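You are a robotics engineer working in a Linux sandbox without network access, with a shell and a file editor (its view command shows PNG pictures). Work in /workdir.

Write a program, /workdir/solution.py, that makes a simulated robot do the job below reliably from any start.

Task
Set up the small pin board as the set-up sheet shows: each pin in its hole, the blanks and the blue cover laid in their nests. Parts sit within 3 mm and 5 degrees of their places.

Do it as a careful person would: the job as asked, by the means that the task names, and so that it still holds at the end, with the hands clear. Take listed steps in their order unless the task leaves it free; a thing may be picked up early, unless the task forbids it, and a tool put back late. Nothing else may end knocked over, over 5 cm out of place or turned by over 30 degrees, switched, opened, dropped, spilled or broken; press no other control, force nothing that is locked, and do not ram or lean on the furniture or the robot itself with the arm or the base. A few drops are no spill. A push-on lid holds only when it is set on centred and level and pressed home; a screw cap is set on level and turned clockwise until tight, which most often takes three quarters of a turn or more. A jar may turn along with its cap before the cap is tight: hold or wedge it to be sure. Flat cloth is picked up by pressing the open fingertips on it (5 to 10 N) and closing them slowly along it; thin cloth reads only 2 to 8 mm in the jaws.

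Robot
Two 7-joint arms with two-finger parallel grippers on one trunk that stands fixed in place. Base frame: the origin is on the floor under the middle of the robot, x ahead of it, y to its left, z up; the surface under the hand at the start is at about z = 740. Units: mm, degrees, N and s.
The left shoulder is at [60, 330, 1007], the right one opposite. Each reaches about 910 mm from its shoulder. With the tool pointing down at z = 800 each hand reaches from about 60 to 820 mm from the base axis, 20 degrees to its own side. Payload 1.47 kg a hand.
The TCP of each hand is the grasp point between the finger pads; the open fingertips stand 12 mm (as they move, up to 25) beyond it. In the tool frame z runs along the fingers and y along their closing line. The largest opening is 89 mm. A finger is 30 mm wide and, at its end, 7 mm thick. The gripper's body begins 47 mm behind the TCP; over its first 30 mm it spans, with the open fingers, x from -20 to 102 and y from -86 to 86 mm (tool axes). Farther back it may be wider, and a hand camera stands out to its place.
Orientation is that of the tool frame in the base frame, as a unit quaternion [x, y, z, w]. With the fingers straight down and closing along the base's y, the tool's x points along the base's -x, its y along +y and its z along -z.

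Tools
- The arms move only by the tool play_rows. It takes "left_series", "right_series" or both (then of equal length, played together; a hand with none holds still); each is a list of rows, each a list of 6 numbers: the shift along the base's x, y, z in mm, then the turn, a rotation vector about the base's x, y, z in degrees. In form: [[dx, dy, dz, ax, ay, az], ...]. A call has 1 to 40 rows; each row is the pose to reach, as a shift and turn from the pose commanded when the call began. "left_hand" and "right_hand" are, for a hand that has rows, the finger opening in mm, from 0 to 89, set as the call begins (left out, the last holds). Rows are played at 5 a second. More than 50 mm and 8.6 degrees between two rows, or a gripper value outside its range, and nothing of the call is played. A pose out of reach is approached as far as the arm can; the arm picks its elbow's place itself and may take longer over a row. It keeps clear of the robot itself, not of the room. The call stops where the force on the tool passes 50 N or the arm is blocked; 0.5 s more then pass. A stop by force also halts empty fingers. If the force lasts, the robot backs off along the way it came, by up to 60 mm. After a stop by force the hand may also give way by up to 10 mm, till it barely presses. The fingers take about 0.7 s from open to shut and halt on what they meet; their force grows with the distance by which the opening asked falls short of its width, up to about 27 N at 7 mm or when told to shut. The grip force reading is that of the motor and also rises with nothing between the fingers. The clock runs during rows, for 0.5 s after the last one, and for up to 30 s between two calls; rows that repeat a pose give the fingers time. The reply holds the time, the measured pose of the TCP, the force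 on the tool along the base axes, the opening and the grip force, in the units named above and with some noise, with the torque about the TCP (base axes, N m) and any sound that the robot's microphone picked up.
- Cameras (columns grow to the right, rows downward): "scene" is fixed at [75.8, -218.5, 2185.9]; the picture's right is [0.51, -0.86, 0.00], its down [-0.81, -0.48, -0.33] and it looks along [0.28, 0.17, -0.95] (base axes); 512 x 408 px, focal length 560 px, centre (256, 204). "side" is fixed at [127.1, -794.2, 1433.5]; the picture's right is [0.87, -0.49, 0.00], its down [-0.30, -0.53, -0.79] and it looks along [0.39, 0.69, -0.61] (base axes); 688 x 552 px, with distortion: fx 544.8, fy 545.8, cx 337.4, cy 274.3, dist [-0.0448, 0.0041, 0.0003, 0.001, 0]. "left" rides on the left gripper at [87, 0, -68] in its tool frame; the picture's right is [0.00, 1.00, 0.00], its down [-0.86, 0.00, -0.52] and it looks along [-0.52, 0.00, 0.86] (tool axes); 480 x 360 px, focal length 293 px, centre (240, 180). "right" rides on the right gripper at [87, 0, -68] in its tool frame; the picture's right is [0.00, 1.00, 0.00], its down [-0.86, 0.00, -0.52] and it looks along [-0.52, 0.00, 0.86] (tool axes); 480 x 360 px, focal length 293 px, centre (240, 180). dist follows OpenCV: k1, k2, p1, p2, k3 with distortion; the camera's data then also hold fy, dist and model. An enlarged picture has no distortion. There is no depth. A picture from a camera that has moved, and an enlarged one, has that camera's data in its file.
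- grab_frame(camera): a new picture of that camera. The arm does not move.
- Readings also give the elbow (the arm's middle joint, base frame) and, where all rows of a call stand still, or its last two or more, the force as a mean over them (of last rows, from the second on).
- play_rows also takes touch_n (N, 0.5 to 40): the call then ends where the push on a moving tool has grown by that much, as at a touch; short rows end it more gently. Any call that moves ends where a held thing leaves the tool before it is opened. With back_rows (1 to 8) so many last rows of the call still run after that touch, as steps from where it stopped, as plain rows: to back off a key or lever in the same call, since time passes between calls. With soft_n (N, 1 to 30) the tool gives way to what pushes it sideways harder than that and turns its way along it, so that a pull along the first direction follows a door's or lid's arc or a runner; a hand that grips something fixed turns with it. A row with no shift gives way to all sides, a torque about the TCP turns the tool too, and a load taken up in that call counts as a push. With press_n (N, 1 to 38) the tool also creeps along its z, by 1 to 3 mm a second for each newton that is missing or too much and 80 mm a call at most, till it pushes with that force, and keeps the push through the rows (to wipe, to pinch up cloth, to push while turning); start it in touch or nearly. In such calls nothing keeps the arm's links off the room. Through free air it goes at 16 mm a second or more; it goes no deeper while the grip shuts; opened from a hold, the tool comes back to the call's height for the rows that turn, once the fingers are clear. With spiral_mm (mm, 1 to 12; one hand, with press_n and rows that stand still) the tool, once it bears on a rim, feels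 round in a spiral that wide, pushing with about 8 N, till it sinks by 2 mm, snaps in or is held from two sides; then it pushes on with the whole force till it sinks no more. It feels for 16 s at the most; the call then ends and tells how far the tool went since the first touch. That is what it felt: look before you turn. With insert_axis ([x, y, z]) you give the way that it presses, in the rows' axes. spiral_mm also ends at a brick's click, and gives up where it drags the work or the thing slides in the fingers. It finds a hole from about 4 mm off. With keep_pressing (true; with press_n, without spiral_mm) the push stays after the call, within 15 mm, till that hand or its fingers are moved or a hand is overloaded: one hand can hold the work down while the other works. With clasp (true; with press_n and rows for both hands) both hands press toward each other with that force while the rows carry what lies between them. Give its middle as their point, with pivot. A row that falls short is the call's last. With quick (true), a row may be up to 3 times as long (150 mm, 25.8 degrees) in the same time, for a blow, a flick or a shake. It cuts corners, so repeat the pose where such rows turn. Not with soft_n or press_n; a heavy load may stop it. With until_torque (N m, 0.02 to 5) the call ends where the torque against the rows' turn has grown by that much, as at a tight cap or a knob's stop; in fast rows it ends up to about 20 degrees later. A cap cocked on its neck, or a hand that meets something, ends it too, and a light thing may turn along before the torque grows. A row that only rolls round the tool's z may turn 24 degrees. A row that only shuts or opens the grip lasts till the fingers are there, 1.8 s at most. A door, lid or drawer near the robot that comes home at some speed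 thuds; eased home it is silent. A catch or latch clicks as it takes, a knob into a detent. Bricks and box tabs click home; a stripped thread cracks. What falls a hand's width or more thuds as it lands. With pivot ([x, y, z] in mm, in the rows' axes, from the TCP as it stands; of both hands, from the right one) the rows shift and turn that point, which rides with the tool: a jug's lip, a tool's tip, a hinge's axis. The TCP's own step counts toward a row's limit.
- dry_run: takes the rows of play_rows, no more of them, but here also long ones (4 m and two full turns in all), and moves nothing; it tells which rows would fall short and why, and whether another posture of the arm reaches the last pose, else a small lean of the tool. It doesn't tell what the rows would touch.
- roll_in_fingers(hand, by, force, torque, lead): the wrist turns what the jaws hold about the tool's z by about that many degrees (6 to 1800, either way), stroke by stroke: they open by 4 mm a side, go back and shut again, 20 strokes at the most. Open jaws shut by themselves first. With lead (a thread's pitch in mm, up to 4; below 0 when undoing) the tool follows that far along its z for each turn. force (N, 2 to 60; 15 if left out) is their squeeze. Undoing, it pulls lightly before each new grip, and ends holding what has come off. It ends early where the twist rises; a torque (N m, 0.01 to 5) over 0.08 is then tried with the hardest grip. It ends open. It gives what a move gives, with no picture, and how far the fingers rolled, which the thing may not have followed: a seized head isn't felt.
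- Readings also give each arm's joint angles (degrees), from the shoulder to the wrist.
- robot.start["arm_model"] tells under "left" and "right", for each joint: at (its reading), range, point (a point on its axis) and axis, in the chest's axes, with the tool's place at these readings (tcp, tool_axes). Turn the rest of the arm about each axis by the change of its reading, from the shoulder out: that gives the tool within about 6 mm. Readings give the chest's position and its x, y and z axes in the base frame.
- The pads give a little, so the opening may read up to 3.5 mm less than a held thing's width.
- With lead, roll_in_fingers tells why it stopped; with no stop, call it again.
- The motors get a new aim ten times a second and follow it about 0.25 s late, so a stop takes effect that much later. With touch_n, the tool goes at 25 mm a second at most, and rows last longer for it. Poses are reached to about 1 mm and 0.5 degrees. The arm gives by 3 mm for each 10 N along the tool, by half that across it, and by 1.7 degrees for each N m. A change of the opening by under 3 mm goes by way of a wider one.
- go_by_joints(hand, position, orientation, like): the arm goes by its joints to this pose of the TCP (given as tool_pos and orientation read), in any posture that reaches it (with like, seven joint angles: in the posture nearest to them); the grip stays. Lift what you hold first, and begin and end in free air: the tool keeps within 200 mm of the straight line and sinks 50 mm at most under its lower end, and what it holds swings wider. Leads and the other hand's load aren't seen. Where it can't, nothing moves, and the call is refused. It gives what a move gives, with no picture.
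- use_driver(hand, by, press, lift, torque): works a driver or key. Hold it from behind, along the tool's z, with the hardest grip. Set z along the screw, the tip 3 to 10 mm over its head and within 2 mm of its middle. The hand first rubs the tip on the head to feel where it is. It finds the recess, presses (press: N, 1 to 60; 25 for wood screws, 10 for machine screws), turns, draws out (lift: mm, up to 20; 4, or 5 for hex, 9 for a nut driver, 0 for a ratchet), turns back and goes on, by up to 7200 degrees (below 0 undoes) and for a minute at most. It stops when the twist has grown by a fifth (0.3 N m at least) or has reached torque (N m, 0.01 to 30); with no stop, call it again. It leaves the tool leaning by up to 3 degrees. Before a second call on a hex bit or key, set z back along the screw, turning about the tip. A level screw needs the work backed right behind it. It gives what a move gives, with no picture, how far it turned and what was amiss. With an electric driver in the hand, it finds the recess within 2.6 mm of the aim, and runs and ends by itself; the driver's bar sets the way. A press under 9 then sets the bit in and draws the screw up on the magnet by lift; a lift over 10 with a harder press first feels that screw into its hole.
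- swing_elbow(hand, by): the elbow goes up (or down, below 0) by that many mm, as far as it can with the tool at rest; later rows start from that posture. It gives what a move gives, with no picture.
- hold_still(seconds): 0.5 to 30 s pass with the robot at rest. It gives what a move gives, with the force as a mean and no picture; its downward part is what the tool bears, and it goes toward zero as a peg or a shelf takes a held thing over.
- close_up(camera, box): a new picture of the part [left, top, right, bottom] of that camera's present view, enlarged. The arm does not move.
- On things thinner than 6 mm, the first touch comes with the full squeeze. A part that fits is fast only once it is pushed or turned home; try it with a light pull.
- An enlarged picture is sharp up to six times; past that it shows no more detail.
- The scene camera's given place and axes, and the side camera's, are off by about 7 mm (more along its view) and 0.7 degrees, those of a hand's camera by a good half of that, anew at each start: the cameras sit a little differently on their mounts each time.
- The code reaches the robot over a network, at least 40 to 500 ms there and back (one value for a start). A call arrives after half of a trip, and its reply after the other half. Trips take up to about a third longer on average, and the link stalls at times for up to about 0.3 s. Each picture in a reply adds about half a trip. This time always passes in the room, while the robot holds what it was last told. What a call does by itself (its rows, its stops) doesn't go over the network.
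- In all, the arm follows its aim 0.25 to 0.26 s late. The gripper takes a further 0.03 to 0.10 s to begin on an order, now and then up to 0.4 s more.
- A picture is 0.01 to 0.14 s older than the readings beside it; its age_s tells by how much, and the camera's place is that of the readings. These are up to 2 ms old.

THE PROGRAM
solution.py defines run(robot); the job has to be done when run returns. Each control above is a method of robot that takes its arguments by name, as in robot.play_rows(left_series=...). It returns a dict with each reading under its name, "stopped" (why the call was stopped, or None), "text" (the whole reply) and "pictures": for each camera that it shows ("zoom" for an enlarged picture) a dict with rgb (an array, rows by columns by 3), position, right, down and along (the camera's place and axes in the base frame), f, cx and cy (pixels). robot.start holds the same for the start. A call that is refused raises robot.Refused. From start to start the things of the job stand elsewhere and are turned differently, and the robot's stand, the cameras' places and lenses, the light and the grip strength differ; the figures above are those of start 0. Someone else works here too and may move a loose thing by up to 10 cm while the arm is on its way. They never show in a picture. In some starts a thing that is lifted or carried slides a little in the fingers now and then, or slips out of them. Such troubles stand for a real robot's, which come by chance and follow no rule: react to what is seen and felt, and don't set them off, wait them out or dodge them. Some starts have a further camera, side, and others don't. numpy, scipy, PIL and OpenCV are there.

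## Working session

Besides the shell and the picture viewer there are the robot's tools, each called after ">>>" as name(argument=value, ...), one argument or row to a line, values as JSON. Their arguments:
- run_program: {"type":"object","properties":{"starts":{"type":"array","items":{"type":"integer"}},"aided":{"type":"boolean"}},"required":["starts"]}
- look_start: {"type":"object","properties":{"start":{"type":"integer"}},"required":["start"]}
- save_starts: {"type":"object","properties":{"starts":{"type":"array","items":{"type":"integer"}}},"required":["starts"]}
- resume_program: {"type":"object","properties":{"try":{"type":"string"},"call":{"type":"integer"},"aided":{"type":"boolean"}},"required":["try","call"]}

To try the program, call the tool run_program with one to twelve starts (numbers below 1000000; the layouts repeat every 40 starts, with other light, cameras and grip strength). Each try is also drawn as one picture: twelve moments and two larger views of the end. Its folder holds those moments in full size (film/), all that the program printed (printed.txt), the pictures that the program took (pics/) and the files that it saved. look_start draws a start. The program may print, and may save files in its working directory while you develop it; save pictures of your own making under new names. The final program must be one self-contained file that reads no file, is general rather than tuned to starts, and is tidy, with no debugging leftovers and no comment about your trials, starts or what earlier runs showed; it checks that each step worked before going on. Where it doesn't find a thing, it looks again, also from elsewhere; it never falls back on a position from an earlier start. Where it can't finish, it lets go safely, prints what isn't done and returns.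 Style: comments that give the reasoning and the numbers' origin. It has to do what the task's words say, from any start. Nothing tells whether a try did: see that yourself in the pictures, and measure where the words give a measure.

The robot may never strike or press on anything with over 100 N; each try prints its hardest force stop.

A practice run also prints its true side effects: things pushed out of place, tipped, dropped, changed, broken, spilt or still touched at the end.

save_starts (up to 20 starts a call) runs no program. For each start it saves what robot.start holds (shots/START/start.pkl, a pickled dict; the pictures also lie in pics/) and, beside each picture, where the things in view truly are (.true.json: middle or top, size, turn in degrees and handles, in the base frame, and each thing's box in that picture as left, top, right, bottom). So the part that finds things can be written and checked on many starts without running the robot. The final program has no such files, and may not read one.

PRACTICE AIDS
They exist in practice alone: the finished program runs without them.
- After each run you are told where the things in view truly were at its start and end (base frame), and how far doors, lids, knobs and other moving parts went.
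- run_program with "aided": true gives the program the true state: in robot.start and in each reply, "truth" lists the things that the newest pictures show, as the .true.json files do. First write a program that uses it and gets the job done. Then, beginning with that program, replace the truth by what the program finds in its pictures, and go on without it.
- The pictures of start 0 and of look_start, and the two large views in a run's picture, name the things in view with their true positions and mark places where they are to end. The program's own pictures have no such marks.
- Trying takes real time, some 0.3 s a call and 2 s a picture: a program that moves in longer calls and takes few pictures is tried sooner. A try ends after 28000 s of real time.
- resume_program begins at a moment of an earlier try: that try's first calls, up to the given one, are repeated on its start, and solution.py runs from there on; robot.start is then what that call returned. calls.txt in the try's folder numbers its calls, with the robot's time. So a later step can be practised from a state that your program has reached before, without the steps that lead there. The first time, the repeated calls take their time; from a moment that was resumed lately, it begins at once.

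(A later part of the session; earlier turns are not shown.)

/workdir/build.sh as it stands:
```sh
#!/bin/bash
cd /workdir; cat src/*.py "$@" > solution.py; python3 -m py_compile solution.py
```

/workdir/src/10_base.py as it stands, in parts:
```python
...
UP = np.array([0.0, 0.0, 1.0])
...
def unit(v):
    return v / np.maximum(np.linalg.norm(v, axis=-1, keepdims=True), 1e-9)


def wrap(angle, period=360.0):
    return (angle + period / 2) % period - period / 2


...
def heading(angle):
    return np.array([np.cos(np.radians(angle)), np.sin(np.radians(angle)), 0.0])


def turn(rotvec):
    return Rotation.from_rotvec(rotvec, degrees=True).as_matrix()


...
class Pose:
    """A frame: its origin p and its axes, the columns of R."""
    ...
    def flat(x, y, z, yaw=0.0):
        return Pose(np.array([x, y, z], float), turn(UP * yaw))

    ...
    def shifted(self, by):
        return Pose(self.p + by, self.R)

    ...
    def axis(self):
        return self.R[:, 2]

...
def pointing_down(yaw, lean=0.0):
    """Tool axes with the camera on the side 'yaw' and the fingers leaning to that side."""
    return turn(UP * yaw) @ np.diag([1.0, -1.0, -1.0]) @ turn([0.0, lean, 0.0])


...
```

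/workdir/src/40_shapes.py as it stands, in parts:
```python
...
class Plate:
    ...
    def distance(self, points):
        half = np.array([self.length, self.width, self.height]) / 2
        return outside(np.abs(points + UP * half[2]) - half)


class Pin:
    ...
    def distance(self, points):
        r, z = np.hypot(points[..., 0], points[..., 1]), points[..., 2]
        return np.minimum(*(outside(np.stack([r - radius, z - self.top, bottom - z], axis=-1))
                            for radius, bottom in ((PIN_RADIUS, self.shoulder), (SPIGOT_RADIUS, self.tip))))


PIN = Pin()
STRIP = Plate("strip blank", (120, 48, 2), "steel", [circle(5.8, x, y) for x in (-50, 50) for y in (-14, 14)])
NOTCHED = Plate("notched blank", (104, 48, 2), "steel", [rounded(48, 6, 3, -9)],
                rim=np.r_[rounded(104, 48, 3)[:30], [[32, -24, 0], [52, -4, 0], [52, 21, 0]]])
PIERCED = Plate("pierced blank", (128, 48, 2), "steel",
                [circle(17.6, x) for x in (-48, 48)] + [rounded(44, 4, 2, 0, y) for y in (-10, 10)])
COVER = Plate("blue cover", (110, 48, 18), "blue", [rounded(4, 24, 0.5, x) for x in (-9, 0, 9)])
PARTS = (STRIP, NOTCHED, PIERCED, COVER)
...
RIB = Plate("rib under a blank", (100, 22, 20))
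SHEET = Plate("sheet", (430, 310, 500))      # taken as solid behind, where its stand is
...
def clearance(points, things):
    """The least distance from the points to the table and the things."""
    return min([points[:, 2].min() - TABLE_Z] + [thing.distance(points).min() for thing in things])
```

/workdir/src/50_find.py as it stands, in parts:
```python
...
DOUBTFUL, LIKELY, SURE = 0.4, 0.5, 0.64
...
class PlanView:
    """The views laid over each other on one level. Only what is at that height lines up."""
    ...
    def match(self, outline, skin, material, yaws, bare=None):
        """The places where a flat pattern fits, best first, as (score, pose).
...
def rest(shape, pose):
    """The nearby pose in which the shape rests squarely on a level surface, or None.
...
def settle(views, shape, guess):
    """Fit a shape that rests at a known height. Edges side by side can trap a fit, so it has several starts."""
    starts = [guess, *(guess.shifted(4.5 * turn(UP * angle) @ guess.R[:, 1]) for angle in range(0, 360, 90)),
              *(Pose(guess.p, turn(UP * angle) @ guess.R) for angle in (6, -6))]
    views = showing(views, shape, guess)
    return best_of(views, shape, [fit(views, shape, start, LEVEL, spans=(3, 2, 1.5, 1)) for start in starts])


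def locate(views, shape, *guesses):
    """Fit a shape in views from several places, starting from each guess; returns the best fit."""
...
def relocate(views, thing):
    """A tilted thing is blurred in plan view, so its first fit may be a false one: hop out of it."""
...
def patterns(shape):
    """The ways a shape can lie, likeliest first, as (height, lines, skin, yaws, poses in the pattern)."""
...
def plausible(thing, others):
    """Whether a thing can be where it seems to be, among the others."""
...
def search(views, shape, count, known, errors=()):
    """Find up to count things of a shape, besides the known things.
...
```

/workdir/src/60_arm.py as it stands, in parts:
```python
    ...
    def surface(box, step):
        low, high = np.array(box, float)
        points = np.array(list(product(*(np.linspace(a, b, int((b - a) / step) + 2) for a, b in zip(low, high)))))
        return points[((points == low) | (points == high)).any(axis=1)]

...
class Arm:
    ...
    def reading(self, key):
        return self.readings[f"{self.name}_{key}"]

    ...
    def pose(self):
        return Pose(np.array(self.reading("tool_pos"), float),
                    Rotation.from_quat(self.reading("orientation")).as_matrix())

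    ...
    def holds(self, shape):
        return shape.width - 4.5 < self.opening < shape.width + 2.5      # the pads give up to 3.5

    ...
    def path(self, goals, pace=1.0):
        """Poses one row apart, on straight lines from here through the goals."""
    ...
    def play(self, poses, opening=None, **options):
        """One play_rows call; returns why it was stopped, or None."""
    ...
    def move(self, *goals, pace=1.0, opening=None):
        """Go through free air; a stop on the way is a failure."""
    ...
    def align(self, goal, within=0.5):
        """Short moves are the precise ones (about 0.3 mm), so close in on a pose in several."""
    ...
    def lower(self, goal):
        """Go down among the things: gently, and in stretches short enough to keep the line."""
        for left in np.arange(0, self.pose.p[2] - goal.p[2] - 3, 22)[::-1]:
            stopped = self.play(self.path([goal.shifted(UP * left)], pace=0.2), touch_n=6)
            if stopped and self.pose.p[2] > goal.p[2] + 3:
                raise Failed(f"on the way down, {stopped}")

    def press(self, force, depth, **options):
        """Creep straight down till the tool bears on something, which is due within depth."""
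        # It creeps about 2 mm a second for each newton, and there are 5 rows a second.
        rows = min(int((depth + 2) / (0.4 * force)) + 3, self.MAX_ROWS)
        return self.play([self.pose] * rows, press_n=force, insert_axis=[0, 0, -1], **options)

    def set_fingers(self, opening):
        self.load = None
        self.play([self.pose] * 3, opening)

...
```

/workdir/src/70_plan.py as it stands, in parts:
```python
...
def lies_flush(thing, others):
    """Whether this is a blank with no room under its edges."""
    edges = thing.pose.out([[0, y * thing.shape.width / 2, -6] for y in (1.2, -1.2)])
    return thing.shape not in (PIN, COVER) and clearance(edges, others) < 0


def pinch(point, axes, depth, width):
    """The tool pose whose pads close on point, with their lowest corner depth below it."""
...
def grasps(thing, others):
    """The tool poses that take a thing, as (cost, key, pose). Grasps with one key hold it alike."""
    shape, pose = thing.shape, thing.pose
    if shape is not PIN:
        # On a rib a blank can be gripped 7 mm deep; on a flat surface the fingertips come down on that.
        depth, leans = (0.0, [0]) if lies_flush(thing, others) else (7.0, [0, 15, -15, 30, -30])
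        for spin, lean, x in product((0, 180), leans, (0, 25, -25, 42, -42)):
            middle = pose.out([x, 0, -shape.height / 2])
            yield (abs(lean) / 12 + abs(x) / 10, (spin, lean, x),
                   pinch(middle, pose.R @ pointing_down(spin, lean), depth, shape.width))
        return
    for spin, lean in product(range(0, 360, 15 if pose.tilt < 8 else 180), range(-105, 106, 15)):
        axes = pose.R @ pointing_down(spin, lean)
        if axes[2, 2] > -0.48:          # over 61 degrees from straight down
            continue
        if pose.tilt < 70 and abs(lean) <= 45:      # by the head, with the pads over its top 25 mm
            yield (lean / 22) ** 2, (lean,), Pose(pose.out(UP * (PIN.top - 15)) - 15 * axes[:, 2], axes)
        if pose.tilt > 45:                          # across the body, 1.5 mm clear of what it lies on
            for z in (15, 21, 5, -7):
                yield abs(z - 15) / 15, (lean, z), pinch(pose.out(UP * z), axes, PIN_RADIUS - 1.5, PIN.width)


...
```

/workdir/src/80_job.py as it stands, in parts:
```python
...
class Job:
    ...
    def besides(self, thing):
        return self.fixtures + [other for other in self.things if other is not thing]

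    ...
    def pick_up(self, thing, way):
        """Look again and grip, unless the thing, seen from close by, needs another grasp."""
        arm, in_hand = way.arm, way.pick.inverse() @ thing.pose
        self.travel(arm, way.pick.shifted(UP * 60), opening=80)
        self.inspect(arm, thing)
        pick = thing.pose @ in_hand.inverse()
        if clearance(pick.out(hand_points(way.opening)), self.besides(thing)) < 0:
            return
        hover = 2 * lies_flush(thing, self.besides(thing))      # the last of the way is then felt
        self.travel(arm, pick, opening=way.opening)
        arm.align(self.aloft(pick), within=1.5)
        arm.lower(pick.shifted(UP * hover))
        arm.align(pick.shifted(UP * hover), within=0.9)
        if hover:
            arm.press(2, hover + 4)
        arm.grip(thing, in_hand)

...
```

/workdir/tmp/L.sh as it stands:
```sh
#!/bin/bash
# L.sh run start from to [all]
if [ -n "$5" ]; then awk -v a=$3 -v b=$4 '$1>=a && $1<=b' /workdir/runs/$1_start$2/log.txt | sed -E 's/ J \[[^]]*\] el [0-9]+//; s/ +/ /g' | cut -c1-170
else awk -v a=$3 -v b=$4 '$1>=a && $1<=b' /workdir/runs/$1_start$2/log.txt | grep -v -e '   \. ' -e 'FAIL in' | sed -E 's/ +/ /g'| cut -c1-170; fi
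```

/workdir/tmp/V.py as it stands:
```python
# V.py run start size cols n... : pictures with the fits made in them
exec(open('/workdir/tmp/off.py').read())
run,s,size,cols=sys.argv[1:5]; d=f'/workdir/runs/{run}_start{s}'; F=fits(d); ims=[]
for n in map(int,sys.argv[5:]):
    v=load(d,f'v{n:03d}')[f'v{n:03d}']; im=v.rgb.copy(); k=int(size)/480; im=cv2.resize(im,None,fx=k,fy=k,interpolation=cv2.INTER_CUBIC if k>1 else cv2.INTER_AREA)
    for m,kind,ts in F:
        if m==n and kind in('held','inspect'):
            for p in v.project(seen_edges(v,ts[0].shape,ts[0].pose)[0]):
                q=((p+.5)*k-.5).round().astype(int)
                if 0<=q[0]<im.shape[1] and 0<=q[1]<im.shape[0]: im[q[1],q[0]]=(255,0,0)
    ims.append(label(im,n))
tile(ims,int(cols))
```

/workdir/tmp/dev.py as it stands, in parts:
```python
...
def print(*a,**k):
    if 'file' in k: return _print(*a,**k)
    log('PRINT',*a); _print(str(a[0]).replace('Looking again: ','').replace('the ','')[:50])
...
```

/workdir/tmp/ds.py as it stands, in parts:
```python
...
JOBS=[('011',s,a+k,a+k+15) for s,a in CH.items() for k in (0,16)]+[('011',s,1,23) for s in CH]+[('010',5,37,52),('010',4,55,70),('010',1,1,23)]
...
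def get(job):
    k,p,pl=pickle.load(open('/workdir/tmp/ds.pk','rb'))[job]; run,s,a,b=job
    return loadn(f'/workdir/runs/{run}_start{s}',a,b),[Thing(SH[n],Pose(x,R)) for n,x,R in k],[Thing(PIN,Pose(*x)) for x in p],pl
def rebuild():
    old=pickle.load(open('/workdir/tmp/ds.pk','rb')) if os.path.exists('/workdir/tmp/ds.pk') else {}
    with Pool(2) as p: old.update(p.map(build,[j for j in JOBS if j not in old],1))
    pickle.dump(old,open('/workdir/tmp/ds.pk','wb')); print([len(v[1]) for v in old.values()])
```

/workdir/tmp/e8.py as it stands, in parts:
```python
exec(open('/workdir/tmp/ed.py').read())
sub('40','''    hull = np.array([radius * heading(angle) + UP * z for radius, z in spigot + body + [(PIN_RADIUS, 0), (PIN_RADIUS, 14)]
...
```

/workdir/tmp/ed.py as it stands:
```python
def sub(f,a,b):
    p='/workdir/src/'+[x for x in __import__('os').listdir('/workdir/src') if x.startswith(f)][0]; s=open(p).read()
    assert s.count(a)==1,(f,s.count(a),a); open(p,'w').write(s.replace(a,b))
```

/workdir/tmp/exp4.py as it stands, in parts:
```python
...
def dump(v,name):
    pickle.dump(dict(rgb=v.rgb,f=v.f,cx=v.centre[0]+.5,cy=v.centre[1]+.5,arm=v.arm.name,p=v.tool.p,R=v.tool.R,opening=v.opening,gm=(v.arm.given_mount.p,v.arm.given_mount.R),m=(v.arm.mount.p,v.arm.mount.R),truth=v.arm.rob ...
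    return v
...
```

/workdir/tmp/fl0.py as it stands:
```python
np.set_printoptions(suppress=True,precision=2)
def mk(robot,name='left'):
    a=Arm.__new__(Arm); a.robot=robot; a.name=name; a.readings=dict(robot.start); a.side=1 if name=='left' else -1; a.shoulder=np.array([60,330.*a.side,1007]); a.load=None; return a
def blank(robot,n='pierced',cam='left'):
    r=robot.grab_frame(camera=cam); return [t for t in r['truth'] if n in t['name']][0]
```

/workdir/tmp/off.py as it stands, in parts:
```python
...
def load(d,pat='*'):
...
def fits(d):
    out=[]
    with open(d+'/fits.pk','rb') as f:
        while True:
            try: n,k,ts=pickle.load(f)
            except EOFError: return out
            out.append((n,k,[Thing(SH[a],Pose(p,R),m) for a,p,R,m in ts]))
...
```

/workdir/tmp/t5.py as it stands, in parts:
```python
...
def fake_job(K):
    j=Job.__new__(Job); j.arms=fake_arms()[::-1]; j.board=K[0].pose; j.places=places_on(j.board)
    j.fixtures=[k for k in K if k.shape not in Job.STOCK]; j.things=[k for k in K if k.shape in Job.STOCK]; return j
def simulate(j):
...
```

>>> resume_program(
  try="016_start29",
  call=82,
  aided=true,
)

```text
start 29: the program crashed; ended at 211 s after 18 calls; force stops 0; side effects: none; picture: runs/020_start29/film.png
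truly, at the start (base frame, mm): nest pin middle [476.0, 451.0, 771.0], turned 146.0 degrees; nest pin middle [311.0, 121.0, 771.0], turned -171.0 degrees; nest pin middle [489.0, 241.0, 771.0], turned -121.0 degrees; nest pin middle [418.0, 516.0, 771.0], turned -143.0 degrees; nest pin middle [480.0, 491.0, 771.0], turned -13.0 degrees; nest pin middle [349.0, 469.0, 771.0], turned 90.0 degrees; nest pin middle [637.0, 104.0, 771.0], turned 141.0 degrees; nest pin middle [595.0, 225.0, 771.0], turned 3.0 degrees; nest pin middle [284.0, 410.0, 771.0], turned -111.0 degrees; nest pin middle [277.0, 356.0, 771.0], turned -178.0 degrees; nest pin middle [297.0, 167.0, 771.0], turned -62.0 degrees; strip blank middle [346.0, -255.0, 761.0], turned -99.0 degrees; strip blank middle [504.0, -282.0, 761.0], turned -99.0 degrees; notched blank middle [425.0, -268.0, 761.0], turned -99.0 degrees; notched blank middle [583.0, -295.0, 761.0], turned -99.0 degrees; pierced blank middle [575.0, 318.0, 761.0], turned -96.0 degrees
truly, at the end (base frame, mm): nest pin middle [476.0, 451.0, 771.0], turned 146.0 degrees; nest pin middle [311.0, 121.0, 771.0], turned -171.0 degrees; nest pin middle [489.0, 241.0, 771.0], turned -121.0 degrees; nest pin middle [418.0, 516.0, 771.0], turned -143.0 degrees; nest pin middle [480.0, 491.0, 771.0], turned -13.0 degrees; nest pin middle [349.0, 469.0, 771.0], turned 90.0 degrees; nest pin middle [637.0, 104.0, 771.0], turned 141.0 degrees; nest pin middle [595.0, 225.0, 771.0], turned 3.0 degrees; nest pin middle [284.0, 410.0, 771.0], turned -111.0 degrees; nest pin middle [277.0, 356.0, 771.0], turned -178.0 degrees; nest pin middle [297.0, 167.0, 771.0], turned -62.0 degrees; strip blank middle [346.0, -255.0, 761.0], turned -99.0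 degrees; strip blank middle [504.0, -282.0, 761.0], turned -99.0 degrees; notched blank middle [425.0, -268.0, 761.0], turned -99.0 degrees; notched blank middle [583.0, -295.0, 761.0], turned -99.0 degrees; pierced blank middle [491.0, 41.0, 761.0], turned -91.0 degrees
15 0 0 x490.0 low 760.1 L [35] -> op 48.0 F 4.9 up op 48.0 z 787.0 tilt 0
Traceback (most recent call last):
  File "solution.py", line 1599, in run
    arm.lower(at.shifted(UP*3))
    ~~~~~~~~~^^^^^^^^^^^^^^^^^^
  File "solution.py", line 951, in lower
    raise Failed(f"on the way down, {stopped}")
<run_path>.Failed: on the way down, stopped in row 1 (left hand): the held thing left the tool; the commanded pose is now the measured one
```

```bash
cd /workdir && cat > tmp/fl1.py <<'EOF'
def run(robot):
    arm=mk(robot)
    def lever():
        T=np.array(arm.reading('ft_torque')); return T@unit(np.cross(UP,arm.pose.R[:,1]))/max(arm.reading('wrist_force')[2],1)*1000
    for lean,f,lev,dx in VAR:
        b=blank(robot); c=b['centre']; yaw=wrap(b['yaw']+90,180)-90
        if abs(c[0]-475)>85: print('gone',c); break
        p=pinch(np.array([c[0],c[1],761.])+dx*heading(yaw),pointing_down(yaw,lean),1.0,48)
        arm.move(arm.pose.shifted(UP*10),p.shifted(UP*12),opening=59,pace=.5); arm.align(p.shifted(UP*3),.7)
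        arm.press(f,6); L=[round(lever())]
        for _ in range(4*lev):
            if abs(lever())<10: break
            g=Pose(arm.pose.p,turn(unit(np.cross(UP,arm.pose.R[:,1]))*lever()/30)@arm.pose.R)
            arm.play([g]*4,press_n=f,insert_axis=[0,0,-1]); L.append(round(lever()))
        arm.set_fingers(0)
        s=f"{lean} {f} {dx} L {L} -> op {arm.opening}"
        if arm.holds(PIERCED):
            at=arm.pose; t0=arm.readings['time_s']
            try:
                arm.move(at.shifted(UP*30),pace=.4); x=blank(robot); s+=f" up tilt {x['tilt']}"
                at=at.shifted([480-c[0],40-c[1],0]); arm.move(at.shifted([0,100,30]),at.shifted([60,0,30]),at.shifted([0,0,30]),pace=.38); robot.hold_still(seconds=8)
                arm.lower(at.shifted(UP*3)); x=blank(robot); s+=f" down tilt {x['tilt']}"
            except Failed as e: s+=f" LOST {arm.readings['time_s']-t0:.0f}"
        print(s); arm.play([arm.pose.shifted(UP*1)]*3,62)
VAR=[(30,8,1,0),(-30,8,1,0),(30,3,0,0),(-30,3,0,0),(15,8,1,0),(-15,8,1,0),(15,3,0,0),(-15,3,0,0),(30,8,1,25),(30,8,1,-42),(30,8,0,0),(-30,8,0,0),(45,3,0,0)]
EOF
./build.sh tmp/fl0.py tmp/fl1.py
```

```text
(no output)
```

>>> resume_program(
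  try="016_start29",
  call=82,
  aided=true,
)

```text
start 29: the program ran to its end; ended at 525 s after 162 calls; force stops 0; side effects: none; picture: runs/021_start29/film.png
truly, at the start (base frame, mm): nest pin middle [476.0, 451.0, 771.0], turned 146.0 degrees; nest pin middle [311.0, 121.0, 771.0], turned -171.0 degrees; nest pin middle [489.0, 241.0, 771.0], turned -121.0 degrees; nest pin middle [418.0, 516.0, 771.0], turned -143.0 degrees; nest pin middle [480.0, 491.0, 771.0], turned -13.0 degrees; nest pin middle [349.0, 469.0, 771.0], turned 90.0 degrees; nest pin middle [637.0, 104.0, 771.0], turned 141.0 degrees; nest pin middle [595.0, 225.0, 771.0], turned 3.0 degrees; nest pin middle [284.0, 410.0, 771.0], turned -111.0 degrees; nest pin middle [277.0, 356.0, 771.0], turned -178.0 degrees; nest pin middle [297.0, 167.0, 771.0], turned -62.0 degrees; strip blank middle [346.0, -255.0, 761.0], turned -99.0 degrees; strip blank middle [504.0, -282.0, 761.0], turned -99.0 degrees; notched blank middle [425.0, -268.0, 761.0], turned -99.0 degrees; notched blank middle [583.0, -295.0, 761.0], turned -99.0 degrees; pierced blank middle [575.0, 318.0, 761.0], turned -96.0 degrees
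truly, at the end (base frame, mm): nest pin middle [476.0, 451.0, 771.0], turned 146.0 degrees; nest pin middle [311.0, 121.0, 771.0], turned -171.0 degrees; nest pin middle [489.0, 241.0, 771.0], turned -121.0 degrees; nest pin middle [418.0, 516.0, 771.0], turned -143.0 degrees; nest pin middle [480.0, 491.0, 771.0], turned -13.0 degrees; nest pin middle [349.0, 469.0, 771.0], turned 90.0 degrees; nest pin middle [637.0, 104.0, 771.0], turned 141.0 degrees; nest pin middle [595.0, 225.0, 771.0], turned 3.0 degrees; nest pin middle [284.0, 410.0, 771.0], turned -111.0 degrees; nest pin middle [277.0, 356.0, 771.0], turned -178.0 degrees; nest pin middle [297.0, 167.0, 771.0], turned -62.0 degrees; strip blank middle [346.0, -255.0, 761.0], turned -99.0 degrees; strip blank middle [504.0, -282.0, 761.0], turned -99.0 degrees; notched blank middle [425.0, -268.0, 761.0], turned -99.0 degrees; notched blank middle [583.0, -295.0, 761.0], turned -99.0 degrees; pierced blank middle [479.0, 38.0, 761.0], turned -86.0 degrees
30 8 0 L [-13, -7] -> op 47.8 up tilt 0 down tilt 0
-30 8 0 L [-20, 5] -> op 48.0 up tilt 1 down tilt 0
30 3 0 L [9] -> op 47.9 up tilt 0 down tilt 0
-30 3 0 L [0] -> op 48.0 up tilt 0 down tilt 0
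15 8 0 L [-14, -14, -7] -> op 47.9 up tilt 1 down tilt 0
-15 8 0 L [-7] -> op 48.2 up tilt 0 down tilt 0
15 3 0 L [24] -> op 48.2 up tilt 0 down tilt 0
-15 3 0 L [21] -> op 48.2 up tilt 0 LOST 5
30 8 25 L [-20, 0] -> op 48.1 LOST 2
30 8 -42 L [-35, -21, 7] -> op 53.6
30 8 0 L [-19] -> op 48.0 up tilt 0 down tilt 0
-30 8 0 L [-13] -> op 48.1 up tilt 0 down tilt 0
45 3 0 L [26] -> op 47.9 LOST 2
```

```bash
cd /workdir && cat > tmp/e9.py <<'EOF'
exec(open('/workdir/tmp/ed.py').read())
sub('70','''        # On a rib a blank can be gripped 7 mm deep; on a flat surface the fingertips come down on that.
        depth, leans = (0.0, [0]) if lies_flush(thing, others) else (7.0, [0, 15, -15, 30, -30])
        for spin, lean, x in product((0, 180), leans, (0, 25, -25, 42, -42)):
''','''        # On a rib a blank can be gripped 7 mm deep. On a flat surface only the pads' corners get down
        # to it, as the fingertips stand out beyond the pads; and corners hold it only near its middle.
        if lies_flush(thing, others):
            depth, leans, offsets = -0.5, (15, -15, 30, -30), (0, 5, -5)
        else:
            depth, leans, offsets = 7.0, (0, 15, -15, 30, -30), (0, 25, -25, 42, -42)
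        for spin, lean, x in product((0, 180), leans, offsets):
''')
sub('60','''    def press(self, force, depth, **options):
        """Creep straight down till the tool bears on something, which is due within depth."""
        # It creeps about 2 mm a second for each newton, and there are 5 rows a second.
        rows = min(int((depth + 2) / (0.4 * force)) + 3, self.MAX_ROWS)
        return self.play([self.pose] * rows, press_n=force, insert_axis=[0, 0, -1], **options)
''','''    def press(self, force, depth, roll=(0, 0, 0), **options):
        """Creep straight down till the tool bears on something, which is due within depth."""
        # It creeps about 2 mm a second for each newton, and there are 5 rows a second.
        rows = min(int((depth + 2) / (0.4 * force)) + 3, self.MAX_ROWS)
        pose = Pose(self.pose.p, turn(roll) @ self.pose.R)
        self.play([pose] * rows, press_n=force, insert_axis=[0, 0, -1], **options)

    def bear_evenly(self, depth):
        """Set both fingertips on a surface. A degree of roll lifts one by half a blank's thickness,
        and only the torque tells that: 8 N on one finger give about 0.3 N m."""
        self.press(8, depth)
        about = unit(np.cross(UP, self.pose.R[:, 1]))
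        for _ in range(5):
            torque = about @ self.reading("ft_torque")
            if abs(torque) < 0.09:
                break
            self.press(8, 2, roll=4 * torque * about)
''')
sub('80','''        hover = 2 * lies_flush(thing, self.besides(thing))      # the last of the way is then felt
''','''        hover = 1.5 * lies_flush(thing, self.besides(thing))        # the last of the way is then felt
''')
sub('80','''            arm.press(2, hover + 4)
''','''            arm.bear_evenly(hover + 4)
''')
EOF
python3 tmp/e9.py; cat tmp/t5.py; cat tmp/t22.py; cat tmp/t15.py; cat tmp/ds.py
```

```text
import os; os.environ['OMP_NUM_THREADS']='1'
exec(open('/workdir/tmp/off.py').read())
def tl(p): return round(180-p.tilt)
def fake_job(K):
    j=Job.__new__(Job); j.arms=fake_arms()[::-1]; j.board=K[0].pose; j.places=places_on(j.board)
    j.fixtures=[k for k in K if k.shape not in Job.STOCK]; j.things=[k for k in K if k.shape in Job.STOCK]; return j
def simulate(j):
    o=[]
    for n in range(40):
        e,l=j.sort_out()
        if not e: break
        x=next(j.options(e[0],l),None)
        if not x: o.append('STUCK:'+e[0].name); j.places.remove(e[0]); continue
        a=x[2].args
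        if len(a)==2: w=a[1]; o.append(f"{w.place.name[-2:] if 'in ' in w.place.name else w.place.name[:4]}{'' if w.place is e[0] else '*'}{w.arm.name[0]}{w.cost:.0f}"+(f'({tl(w.pick)},{tl(w.put)})' if tl(w.pick)+tl(w.put) else '')); a[0].pose=w.place.pose; a[0].moves+=1
        else: o.append(f'shove:{a[0].shape.name}{a[4][:2].round()}'); a[0].pose=a[0].pose.shifted(a[4])
    return ' '.join(o)
def one(d):
    F=[f for f in fits('/workdir/runs/'+d) if f[1]=='scene']; K=F[1][2]
    t0=time.time(); print(d[9:],simulate(fake_job(K)),f'{time.time()-t0:.0f}s',flush=True)
if __name__=='__main__':
    from multiprocessing import Pool
    Pool(2).map(one,sys.argv[1:],1)
exec(open('/workdir/tmp/off.py').read())
d='/workdir/runs/014_start57'; S=loadn(d,1,23); K=[f for f in fits(d) if f[1]=='scene'][1][2]; known=[k for k in K if k.merit>.55]
c=np.array([418,217,763.]); ims=[]
x=max((locate(S,PIN,pin_pose(c,np.sin(.87)*heading(y)+np.cos(.87)*UP)) for y in range(0,360,30)),key=lambda t:t.merit); print(x.pose.p,x.pose.axis,x.merit,plausible(x,known))
for v in showing(S,PIN,x.pose)[:8]: ims.append(draw(v,PIN,x.pose,half=48,size=160))
tile(ims,8)
for k,(z,lines,skin,yaws,poses) in enumerate(patterns(PIN)):
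    m=[(sc,p) for sc,p in islice(PlanView(S,z).match(lines,skin,0,yaws),400) if clearance(p.p[None],known)>6.5]
    for i,(sc,p) in enumerate(m):
        if np.linalg.norm((p.p-c)[:2])<25:
            t=locate(S,PIN,*[p@q for q in poses]); print(k,'rank',i,round(sc,2),p.p-c,t.pose.p-c,round(t.pose.tilt),round(t.merit,2),plausible(t,known),[(round(s,2),*q.p[:2].astype(int).tolist()) for s,q in m[:min(i,8)]]); break
exec(open('/workdir/tmp/ds.py').read())
def one(job):
    S,known,pins,pl=get(job); o=[]; rec=[]; t0=time.time()
    if job[2]==1: known=[k for k in known if k.shape is not RIB]
    for sh,n in ((PIERCED,1),(STRIP,2),(NOTCHED,2),(COVER,1)):
        r=search(S,sh,n,known); known+=r
        for t in r:
            e=min([np.linalg.norm(t.pose.p-t.pose.axis-x['centre']) for x in pl if x['name']==sh.name]+[99*(sh is not COVER)])
            if t.merit<.7 or e>2: o.append(f'{sh.name[:3]} {t.merit:.2f}/{e:.0f}'); rec.append((sh.name,t.pose.p,t.pose.R,t.merit,e))
        if len(r)<n and not (sh is STRIP and len(r)==1 and job[2]>1 and job[0]=='011'): o.append(f'NO {sh.name[:3]}')
    r=search(S,PIN,12,known); E=[min(np.linalg.norm(t.pose.p-x.pose.p)+10*(t.pose.axis@x.pose.axis<0) for x in pins) for t in r]
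    for t,e in zip(r,E):
        if t.merit<.58 or e>2: o.append(f'{t.merit:.2f}/{e:.0f}t{t.pose.tilt:.0f}'); rec.append(('pin',t.pose.p,t.pose.R,t.merit,e))
    for x in pins:
        if min(np.linalg.norm(t.pose.p-x.pose.p) for t in r)>8: o.append(f'MISS{x.pose.p.astype(int)}t{x.pose.tilt:.0f}'); rec.append(('pin',x.pose.p,x.pose.R,0,0))
    print(job[1:3],f'{time.time()-t0:.0f}s',' | '.join(o),flush=True); return job,rec
J=[JOBS[int(i)] for i in sys.argv[1:]] or JOBS[:16:2]+JOBS[16:]
with Pool(2) as p: pickle.dump(p.map(one,J,1),open('/workdir/tmp/t15.pk','wb'))
# dataset of surveys with true pin poses: JOBS, get(job)->(views, fixtures+plates known, true pins)
import os; os.environ['OMP_NUM_THREADS']='1'
exec(open('/workdir/tmp/off.py').read()); cv2.setNumThreads(1)
from multiprocessing import Pool
JOBS=[('011',s,a+k,a+k+15) for s,a in CH.items() for k in (0,16)]+[('011',s,1,23) for s in CH]+[('010',5,37,52),('010',4,55,70),('010',1,1,23)]
def build(job):
    run,s,a,b=job; d=f'/workdir/runs/{run}_start{s}'; S=loadn(d,a,b); F=[f for f in fits(d) if f[1]=='scene']
    known=[t for t in F[1][2] if t.shape in (BOARD,BLOCK,SHEET,RIB)]
    T={}
    for v in S:
        for t in v.truth:
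            if all(np.linalg.norm(np.subtract(t['centre'],c))>1.8 for c in T): T[tuple(t['centre'])]=t
    pins=[];plates=[]
    for c,t in T.items():
        c=np.array(c,float)
        if 'pin' in t['name']:
            tl=np.radians(t['tilt']); g=[pin_pose(c,np.sin(tl)*heading(y)+np.cos(tl)*UP) for y in (range(0,360,15) if t['tilt']>8 else [0])]
            g=[fit(S,PIN,x,(.3,.3,0,0,0,20)) for x in g]; p=max(g,key=lambda x:likeness(S,PIN,x)-.1*max(np.linalg.norm(x.p-c)-1,0)); pins.append(Thing(PIN,Pose(c,p.R)))
        elif 'blank' in t['name']: plates.append(t)
    return job,([(t.shape.name,t.pose.p,t.pose.R) for t in known],[(t.pose.p,t.pose.R) for t in pins],plates)
def get(job):
    k,p,pl=pickle.load(open('/workdir/tmp/ds.pk','rb'))[job]; run,s,a,b=job
    return loadn(f'/workdir/runs/{run}_start{s}',a,b),[Thing(SH[n],Pose(x,R)) for n,x,R in k],[Thing(PIN,Pose(*x)) for x in p],pl
def rebuild():
    old=pickle.load(open('/workdir/tmp/ds.pk','rb')) if os.path.exists('/workdir/tmp/ds.pk') else {}
    with Pool(2) as p: old.update(p.map(build,[j for j in JOBS if j not in old],1))
    pickle.dump(old,open('/workdir/tmp/ds.pk','wb')); print([len(v[1]) for v in old.values()])
```

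```bash
cd /workdir && time python3 tmp/t22.py; cat > tmp/t23.py <<'EOF'
exec(open('/workdir/tmp/t5.py').read().split("if __name__")[0])
# flush blanks at random places on the set-up board / table: can they be brought home?
def trial(seed):
    rng=np.random.default_rng(seed); K=[f for f in fits('/workdir/runs/014_start29') if f[1]=='scene'][1][2]; j=fake_job(K)
    k=int(rng.integers(11,16))
    free=list(j.things)
    for p in j.places[:k]:
        t=next(t for t in free if t.shape is p.shape); t.pose=p.pose; free.remove(t)
    t=next(t for t in free if t.shape is j.places[k].shape)
    for _ in range(500):
        x,y=rng.uniform(-260,260),rng.uniform(-90,100); t.pose=j.board@Pose.flat(x,y,2 if abs(x)<180 else -18,rng.normal()*12)
        if clearance(t.hull+.1*UP,j.besides(t))>0: break
    j.places=j.places[:k+1]
    return f"{seed} {t.shape.name[:4]} {x:.0f},{y:.0f}: {simulate(j)}"
from multiprocessing import Pool
print('\n'.join(Pool(2).map(trial,range(24),1)))
EOF
time python3 tmp/t23.py
```

```text
[417.66 217.13 763.4 ] [-0.01  0.76  0.64] 0.6915873242743025 True
1 rank 136 0.19 [ 1.5 16.  41. ] [-0.58 17.42 14.5 ] 0 0.29 True [(0.45, 625, 350), (0.39, 637, 153), (0.33, 761, 354), (0.33, 776, 303), (0.33, 737, 227), (0.33, 785, 347), (0.31, 761, 227), (0.3, 610, 359)]
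2 rank 34 0.24 [ 1.5 17.5 55. ] [-0.14 16.8  28.5 ] 0 0.29 True [(0.43, 623, 344), (0.36, 754, 354), (0.33, 758, 381), (0.32, 755, 95), (0.32, 773, 339), (0.3, 727, 200), (0.29, 710, -77), (0.28, 632, 144)]
4 rank 18 0.35 [ 3.  -0.5 10. ] [ 0.39 -0.9   1.2 ] 53 0.64 True [(0.46, 646, 318), (0.44, 611, 318), (0.42, 676, -329), (0.41, 682, -52), (0.41, 676, -361), (0.41, 674, -382), (0.41, 674, -389), (0.41, 679, -205)]
0 pier 164,-89: pierr3(15,15)
1 notc -47,14: notcr2
2 pier 32,-61: pierr3(15,15)
3 pier -57,8: shove:pierced blank[-45.   3.] pierr3(15,15)
4 notc 56,-18: shove:notched blank[ -2. -15.] secor8(15,15)
5 notc 160,8: secol8(15,15)
6 notc 91,-27: notcl13(15,15)
7 pier -29,6: pierl7(15,15)
8 notc -66,-70: shove:notched blank[-31.  -9.] secol10(15,15)
9 notc -8,-78: notcr7(15,15)
10 notc 7,-64: secol8(15,15)
11 stri -0,24: strir8(15,15)
12 notc -42,-28: secol8(15,15)
13 pier 9,-68: pierr3(15,15)
14 stri -72,44: stril12(15,15)
15 pier 164,-25: pierr4(15,15)
16 notc -36,-72: notcr2
17 notc -176,16: shove:notched blank[-14.   4.] secol11(15,15)
18 pier 56,14: shove:pierced blank[ 2. 65.] pierr3(15,15)
19 notc 20,-31: notcr2
20 pier -20,-67: pierl3(15,15)
21 stri 27,-17: shove:strip blank[  3. -32.] secor11(15,15)
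22 notc -156,-73: STUCK:second notched blank
23 stri -44,-24: strir7(15,15)
real	0m12.755s
user	0m13.835s
sys	0m0.287s

real	0m15.459s
user	0m29.687s
sys	0m0.113s
```

View /workdir/tmp/a.png

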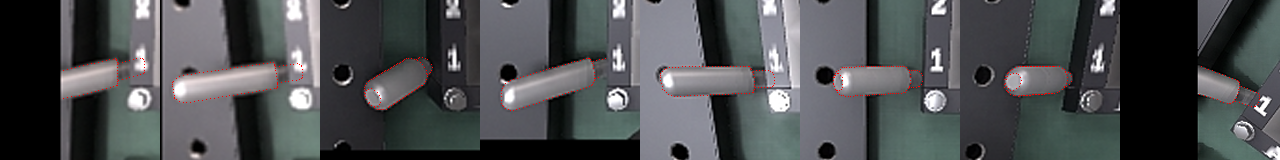

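```bash
cd /workdir && cat >> tmp/ds.py <<'EOF'
import re
def more_jobs():
    out=[]
    for d in sorted(glob.glob('/workdir/runs/01[234]_start*')):
        for a,b in re.findall(r'STOCK v (\d+) (\d+)',open(d+'/log.txt').read()):
            a,b=int(a),int(b)
            if b-a<15: continue
            T={(tuple(t['centre']),t['tilt']) for i in range(a,b+1) for t in pickle.load(open(f'{d}/v{i:03d}.pkl','rb'))['truth'] if 'pin' in t['name'] and t['tilt']>8}
            if T and (d[14:17],d[23:],T) not in [(o[0],str(o[1]),o[4]) for o in out]: out.append((d[14:17],int(d[23:]),a,b,T))
    return out
if os.path.exists('/workdir/tmp/jobs2.pk'): JOBS+=pickle.load(open('/workdir/tmp/jobs2.pk','rb'))
EOF
cat > tmp/t24.py <<'EOF'
exec(open('/workdir/tmp/ds.py').read())
m=more_jobs(); print(len(m)); print([(o[1],o[2],[(c[2],t) for c,t in o[4]]) for o in m])
pickle.dump([o[:4] for o in m],open('/workdir/tmp/jobs2.pk','wb')); JOBS+=[o[:4] for o in m]; rebuild()
EOF
time python3 tmp/t24.py
```

```text
37
[(0, 1, [(748.0, 90), (767.0, 84)]), (0, 41, [(748.0, 90), (767.0, 84), (768.0, 90)]), (10, 1, [(748.0, 90)]), (11, 1, [(748.0, 90)]), (12, 40, [(768.0, 90)]), (13, 1, [(748.0, 90)]), (3, 54, [(54.0, 90)]), (4, 51, [(748.0, 90)]), (7, 1, [(767.0, 80)]), (9, 1, [(748.0, 90), (748.0, 90)]), (10, 1, [(748.0, 90)]), (14, 1, [(748.0, 90)]), (16, 1, [(748.0, 90)]), (17, 1, [(763.0, 50)]), (19, 1, [(768.0, 90)]), (20, 1, [(748.0, 90)]), (21, 1, [(748.0, 90)]), (23, 1, [(748.0, 90)]), (24, 1, [(748.0, 90), (767.0, 79), (748.0, 90)]), (26, 1, [(748.0, 90)]), (27, 48, [(748.0, 90)]), (29, 41, [(768.0, 90)]), (29, 58, [(768.0, 90)]), (30, 1, [(748.0, 90)]), (30, 26, [(748.0, 90)]), (32, 29, [(748.0, 90)]), (32, 55, [(748.0, 90)]), (32, 76, [(768.0, 90)]), (32, 97, [(768.0, 90)]), (36, 1, [(748.0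, 90), (748.0, 90)]), (36, 25, [(748.0, 90), (748.0, 90)]), (36, 64, [(748.0, 90)]), (37, 1, [(766.0, 90)]), (57, 1, [(763.0, 50)]), (57, 52, [(763.0, 50), (748.0, 90)]), (57, 76, [(768.0, 90), (763.0, 50)]), (57, 93, [(768.0, 90), (763.0, 50)])]
[11, 11, 11, 11, 11, 11, 11, 11, 11, 11, 11, 11, 11, 11, 11, 11, 11, 11, 11, 11, 11, 11, 11, 11, 11, 11, 11, 11, 11, 11, 11, 11, 11, 11, 11, 11, 11, 11, 11, 11, 11, 11, 11, 11, 11, 11, 11, 11, 11, 11, 11, 11, 11, 11, 11, 11, 11, 11, 11, 11, 11, 11, 11, 11]
real	1m27.116s
user	2m43.406s
sys	0m1.107s
```

```bash
cd /workdir && cat > tmp/t25.py <<'EOF'
exec(open('/workdir/tmp/ds.py').read())
def one(job):
    S,known,pins,pl=get(job); rec=[]; t0=time.time()
    if job[2]==1: known=[k for k in known if k.shape is not RIB]
    for sh,n in ((PIERCED,1),(STRIP,2),(NOTCHED,2),(COVER,1)): known+=search(S,sh,n,known)
    known+=[p for p in pins if p.pose.tilt<8]; lying=[p for p in pins if p.pose.tilt>8 and p.pose.p[2]>700]
    sheets=[k for k in known if k.shape is SHEET]; parts=[k for k in known if k.shape in PARTS]
    for k,(z,outline,skin,yaws,poses) in list(enumerate(patterns(PIN)))[3:]:
        places=((s,p) for s,p in PlanView(S,z).match(outline,skin,0,yaws) if clearance(p.p[None],known)>6.5 and clearance(p.p[None],sheets+[])>min(p.p[2]-741,22))
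        for i,(score,place) in enumerate(islice(places,22)):
            g=[place@p for p in poses]; f=[locate(S,PIN,*g)]
            if len(poses)>2 and DOUBTFUL<f[0].merit: f=[relocate(S,f[0])]
            if DOUBTFUL<score: f+=[settle(S,PIN,x) for x in g if rest(PIN,x)]
            for t in f:
                E=[np.linalg.norm(t.pose.p-x.pose.p) for x in lying]+[999]; n=int(np.argmin(E))
                rec.append(dict(job=job,k=k,i=i,score=score,like=t.merit,p=t.pose.p,R=t.pose.R,tilt=t.pose.tilt,ok=plausible(t,known),e=E[n],n=n,flip=E[n]<999 and t.pose.axis@lying[n].pose.axis<0,part=min([q.distance(t.hull).min() for q in parts]+[99])))
    return rec,[(job,x.pose.p,x.pose.tilt) for x in lying]
J=JOBS[:16:2]+JOBS[24:]
with Pool(2) as p: pickle.dump(p.map(one,J,1),open('/workdir/tmp/t25.pk','wb'))
EOF
time timeout 570 python3 tmp/t25.py
```

```text
real	9m30.011s
user	0m0.285s
sys	0m0.052s
```

```bash
cd /workdir && pkill -f t25.py; (nohup python3 tmp/t25.py > tmp/t25.out 2>&1 &); tmp/L.sh 014 25 0 260 | head -20; echo; tmp/L.sh 014 30 100 185 a | tail -32; echo;  tmp/L.sh 014 36 640 690 a
```

```text
53 PRINT Looking again: the board is not to be seen
91 PRINT Looking again: the board is not to be seen
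179 STOCK v 23 46 17 4 real 384
179 + pierced blank [579.7 270.4 762. ] tilt 0 yaw 90 m 0.84 err [-0.3 0.4 1. ] tilt 0/0
179 + strip blank [ 367.3 -415.8 762. ] tilt 0 yaw 98 m 0.90 err [0.3 0.2 1. ] tilt 0/0
179 + strip blank [ 524.9 -391.9 762. ] tilt 0 yaw 98 m 0.90 err [-0.1 0.1 1. ] tilt 0/0
179 + notched blank [ 446.2 -403.9 762. ] tilt 0 yaw -82 m 0.92 err [0.2 0.1 1. ] tilt 0/0
179 + notched blank [ 604.2 -380.1 762. ] tilt 0 yaw -82 m 0.90 err [0.2 0.9 1. ] tilt 0/0
179 + blue cover [300. 86.3 758. ] tilt 0 yaw 98 m 0.83 
179 + pin [636.4 268.3 771.5] tilt 0 yaw 0 m 0.75 err [-0.6 0.3 0.5] tilt 0/0
179 + pin [326.3 428.9 771.5] tilt 0 yaw 0 m 0.73 err [-0.7 -0.1 0.5] tilt 0/0
179 + pin [507.8 229.5 771.5] tilt 0 yaw -0 m 0.72 err [-0.2 0.5 0.5] tilt 0/0
179 + pin [516.2 464.4 771.5] tilt 0 yaw 0 m 0.71 err [-0.8 0.4 0.5] tilt 0/0
179 + pin [550.9 175.5 771.5] tilt 0 yaw -0 m 0.71 err [-0.1 0.5 0.5] tilt 0/0
179 + pin [281.8 186.2 771.5] tilt 0 yaw 0 m 0.71 err [-0.2 0.2 0.5] tilt 0/0
179 + pin [492.2 311.5 771.5] tilt 0 yaw 0 m 0.71 err [ 0.2 -0.5 0.5] tilt 0/0
179 + pin [493.6 399.6 771.5] tilt 0 yaw 0 m 0.70 err [-0.4 0.6 0.5] tilt 0/0
179 + pin [292.1 -47.3 771.5] tilt 0 yaw 0 m 0.70 err [-0.9 -0.3 0.5] tilt 0/0
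179 + pin [ 301.8 -193.9 771.5] tilt 0 yaw 0 m 0.68 err [-0.2 0.1 0.5] tilt 0/0
179 + pin [475. -50.1 777.5] tilt 0 yaw -1 m 0.68 err [ 0. -0.1 -0.5] tilt 0/0

100 + pin [557.3 243.4 771.5] tilt 0 yaw 0 m 0.66 err [-0.7 -0.6 0.5] tilt 0/0
100 + pin [342.1 265. 771.5] tilt 0 yaw -0 m 0.64 err [ 0.1 -0. 0.5] tilt 0/0
100 + pin [421.3 246.9 748. ] tilt 90 yaw 89 m 0.70 err [-0.7 -0.1 0. ] tilt 90/90
100 MOVE pin [421.3 246.9 748. ] tilt 90 yaw 89 m 0.70 -> pin in A6 left cost 1.8 op 34.0 tilts 60 30 camz 0.9
134 . l 15 {'left_hand': 80.0} [421.6 271.7 847.3] op 80.0 F [ 0.3 -0.5 0.2] 
134 inspect v 24 pin [421.8 247.6 748. ] tilt 90 yaw 88 m 0.88 moved [0.5 0.7 0. ] err [-0.2 0.6 0. ] tilt 90/90
135 . l 2 {'left_hand': 34.0} [423. 272.6 849.2] op 34.7 F [0. 0.6 0.7] 
136 . l 2 {'touch_n': 6} [422.2 272.8 834. ] op 34.7 F [0.9 0.5 0.7] 
138 . l 3 {'touch_n': 6} [422.9 274.2 813.5] op 34.7 F [ 0.6 0.7 -0.5] 
140 . l 4 {'touch_n': 6} [423.9 272.7 789. ] op 34.7 F [ 0.5 -0.1 0.1] 
141 . l 3 {'touch_n': 6} [422.7 273.8 766.8] op 34.7 F [-0.2 -0.8 -0.5] 
143 . l 3 {'left_hand': 0.0} [422.1 273.3 766.9] op 15.8 F [-0.4 0.1 -0.5] 
145 . l 7 {} [423.3 271.7 855.1] op 15.8 F [-0.1 -0.4 -0.7] 
153 . l 38 {} [568. -34.6 888.3] op 15.9 F [-0.3 -0.2 0.2] 
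155 . l 4 {} [575.2 -54.9 884. ] op 15.9 F [ 0.5 -0.1 -0.5] 
156 . l 3 {'touch_n': 6} [575. -55.6 860.7] op 15.9 F [-0.1 -0.5 0.2] 
158 . l 3 {'touch_n': 6} [574.9 -54.5 839. ] op 15.9 F [-1. 0.2 0. ] 
158 FAIL in measure_load the pin does not sit right in the fingers
160 . l 4 {} [574.8 -53.2 885.2] op 15.9 F [ 0.3 -0.2 -0.7] 
168 . l 38 {} [429.1 256.9 858.8] op 15.9 F [ 0.3 0. -0.8] 
169 . l 4 {} [423.1 273.9 854.8] op 15.9 F [-0.6 -0.4 -1.2] 
170 . l 2 {'touch_n': 6} [421.2 272.9 844.4] op 15.9 F [0.4 1.1 0. ] 
172 . l 3 {'touch_n': 6} [422.5 273.3 822. ] op 15.9 F [-1. 0. -1.] 
173 . l 3 {'touch_n': 6} [421.2 273.8 801.5] op 15.6 F [-0.1 0.8 0.9] 
175 . l 3 {'touch_n': 6} [421. 272.4 779.4] op 15.4 F [ 0.3 1.2 -0.6] 
176 . l 2 {} [422. 272.7 779.6] op 15.4 F [ 0.4 1. -0.3] 
180 . l 20 {'press_n': 2} [422.7 272.7 775.6] op 15.4 F [-0.3 0. 0.9] 
180 FAIL in transfer the pin does not sit right in the fingers
180 FAIL in advance the pin does not sit right in the fingers
180 PRINT Looking again: the pin does not sit right in the fingers
182 . l 3 {'left_hand': 25.4} [422.6 272.5 775.1] op 25.5 F [ 0.3 -0.2 0.3] 
184 . l 8 {} [423.6 271.7 847.6] op 25.5 F [0.1 0.2 0.6] 

656 . r 5 {'press_n': 10, 'spiral_mm': 4} [ 667.5 -324.6 830.3] op 15.8 F [-0.6 -1.1 8.4] 
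658 . r 6 {} [ 667.8 -324.1 891.6] op 15.8 F [ 1.4 -0.3 0.2] 
666 . r 38 {} [415.7 102.1 893.3] op 15.8 F [-1.1 0.3 -0.7] 
669 . r 9 {} [369.3 180.1 899.3] op 15.8 F [ 1.2 0.1 -0.3] 
671 . r 3 {'touch_n': 6} [368.4 183.2 881.1] op 15.8 F [0.4 0.5 0.3] 
673 . r 3 {'touch_n': 6} [369.3 180.9 857.3] op 15.8 F [-0.3 -0.2 -0.5] 
674 . r 3 {'touch_n': 6} [370.2 181.8 838.7] op 15.8 F [-0.3 0.3 -0.5] 
676 . r 3 {'touch_n': 6} [367.4 181.7 813.8] op 15.8 F [ 0.1 0.1 -0.3] 
678 . r 2 {} [369.7 181.5 815.3] op 15.8 F [ 0.6 -0.1 0. ] 
683 . r 20 {'press_n': 2} [370.2 182.2 810.5] op 15.8 F [-0.8 0.1 0.2] 
683 FAIL in transfer the pin in J7 did not go home
683 FAIL in advance the pin in J7 did not go home
683 PRINT Looking again: the pin in J7 did not go home
684 . r 3 {'right_hand': 25.8} [370.2 182.2 810.5] op 25.8 F [-0.3 0.7 -0.5] 
686 . r 4 {} [370.1 180.4 844.1] op 25.8 F [-0.5 0. -0.5] 
```

```bash
cd /workdir && tmp/L.sh 014 36 560 657 a | tail -28; python3 tmp/V.py 014 30 480 2 24 25; grep -h "press_n': [34]" runs/014*/log.txt -B1 | sed -E 's/ J \[[^]]*\] el [0-9]+//; s/ +/ /g' | cut -c1-100 | head -18
```

```text
585 held v 60 m 0.74 slid [-0.6 0.1 0.5] [-0.2 0.3 0. ] err [-0.2 0.9 -0.4] tilt 1/1
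587 . r 2 {} [ 672.4 -264.8 828.2] op 15.6 F [ 0.7 -0.1 -1.2] 
589 . r 2 {} [ 671.3 -264.3 827.9] op 15.6 F [ 0.6 0.6 -0.8] 
590 . r 2 {} [ 671.7 -264.9 829. ] op 15.6 F [ 0.4 0.6 -0.2] 
593 . r 9 {'press_n': 8} [ 671.8 -264.5 809. ] op 15.6 F [-3.5 -1.2 8.6] 
595 . r 3 {'right_hand': 26.0} [ 671.6 -264.5 809.1] op 25.9 F [0.4 0.8 0.9] 
597 . r 4 {} [ 672.3 -264. 839.7] op 25.9 F [-0.9 -0.5 1.4] 
598 . r 2 {} [ 672.2 -263. 870.1] op 25.9 F [-0.1 0.3 -0.5] 
600 . r 3 {'right_hand': 80.0} [ 672.1 -263.2 869.6] op 80.4 F [ 0.2 -0.5 0. ] 
600 inspect v 61 pin [ 671. -264.5 777.5] tilt 0 yaw -6 m 0.71 moved [-0.1 -0.3 0. ] err [ 0. -0.5 -0.5] tilt 0/0
600 MOVE pin [370. 181.5 771.5] tilt 0 yaw -0 m 0.73 -> pin in J7 right cost 0.1 op 34.0 tilts 0 0 camz 0.0
606 . r 17 {'right_hand': 80.0} [367.7 178.3 861.8] op 80.4 F [ 0. -0.2 0. ] 
606 inspect v 62 pin [369.5 181.6 771.5] tilt 0 yaw 6 m 0.76 moved [-0.5 0.1 0. ] err [-0.5 0.6 0.5] tilt 0/0
608 . r 2 {'right_hand': 34.0} [370.8 182.2 844.8] op 33.7 F [ 0.4 0.5 -0.2] 
610 . r 3 {'touch_n': 6} [369.4 182.1 825.1] op 33.7 F [ 0.2 -0.9 -0.3] 
612 . r 3 {'touch_n': 6} [369.1 181.3 803.3] op 33.7 F [-0.3 -0.9 0.4] 
614 . r 3 {'right_hand': 0.0} [369.5 181.2 803.1] op 15.8 F [ 0. -0.1 -0.4] 
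616 . r 7 {} [369.1 181.1 890.4] op 15.8 F [ 0.6 -0.8 0. ] 
624 . r 38 {} [ 625.4 -249.7 891.8] op 15.8 F [-0.4 0.1 0.4] 
627 . r 9 {} [ 670.8 -325.5 888.5] op 15.8 F [-0.1 0. -0.5] 
629 . r 3 {'touch_n': 6} [ 671.1 -328.1 868.1] op 15.8 F [ 0.3 0.2 -1. ] 
631 . r 3 {'touch_n': 6} [ 671.7 -329.5 845.3] op 15.8 F [ 0. 0.9 -0.3] 
631 held v 63 m 0.43 slid [4. 0.2 5. ] [-0. -2.4 -0. ] err [ 4.4 -0.4 5.8] tilt 3/2
633 . r 2 {} [ 665.2 -327.3 834.9] op 15.8 F [ 0.3 -0.7 -0.1] 
634 . r 2 {} [ 665.5 -327.4 834. ] op 15.8 F [-0.3 -0.9 1.9] 
636 . r 2 {} [ 665.7 -327.9 833.9] op 15.8 F [1.3 0.6 3.2] 
638 . r 9 {'press_n': 8} [ 667.2 -328.2 833.7] op 15.8 F [0. 0.4 7.2] 
656 . r 5 {'press_n': 10, 'spiral_mm': 4} [ 667.5 -324.6 830.3] op 15.8 F [-0.6 -1.1 8.4] 
747 . l 2 {} [ 411.1 -179.6 834.9] op 48.1 F [-0.6 -0.8 -0.6] 
755 . l 38 {'press_n': 4} [ 411.2 -180.1 783.4] op 48.1 F [ 0.4 -0.7 2.5] 
--
792 . l 2 {} [411.4 -4. 788.8] op 48.2 F [-0.1 -1. -0.1] 
794 . l 7 {'press_n': 3} [411.3 -4.4 785.7] op 48.2 F [-0.5 1. 2.5] 
--
658 . l 2 {} [ 461.2 -129.9 831.3] op 47.8 F [-0.2 -0.2 0.8] 
666 . l 38 {'press_n': 4} [ 461.8 -130. 783.4] op 47.8 F [1.1 1.9 2.6] 
--
700 . l 2 {} [461.2 45.4 789.2] op 47.9 F [-0.2 0.5 -0.5] 
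702 . l 7 {'press_n': 3} [461.5 45.2 785.8] op 47.9 F [-0.5 1. 2.4] 
--
856 . l 2 {} [ 411.2 -162. 831.9] op 47.9 F [-0.3 0.2 0.1] 
864 . l 38 {'press_n': 4} [ 411.7 -162.2 783.3] op 47.9 F [-2.1 1.8 3.2] 
--
907 . l 2 {} [410.8 12.9 790.2] op 48.3 F [ 0.1 -0.3 -0.2] 
909 . l 7 {'press_n': 3} [411.1 13.1 785.9] op 48.3 F [-1.4 1. 3.4] 
--
```

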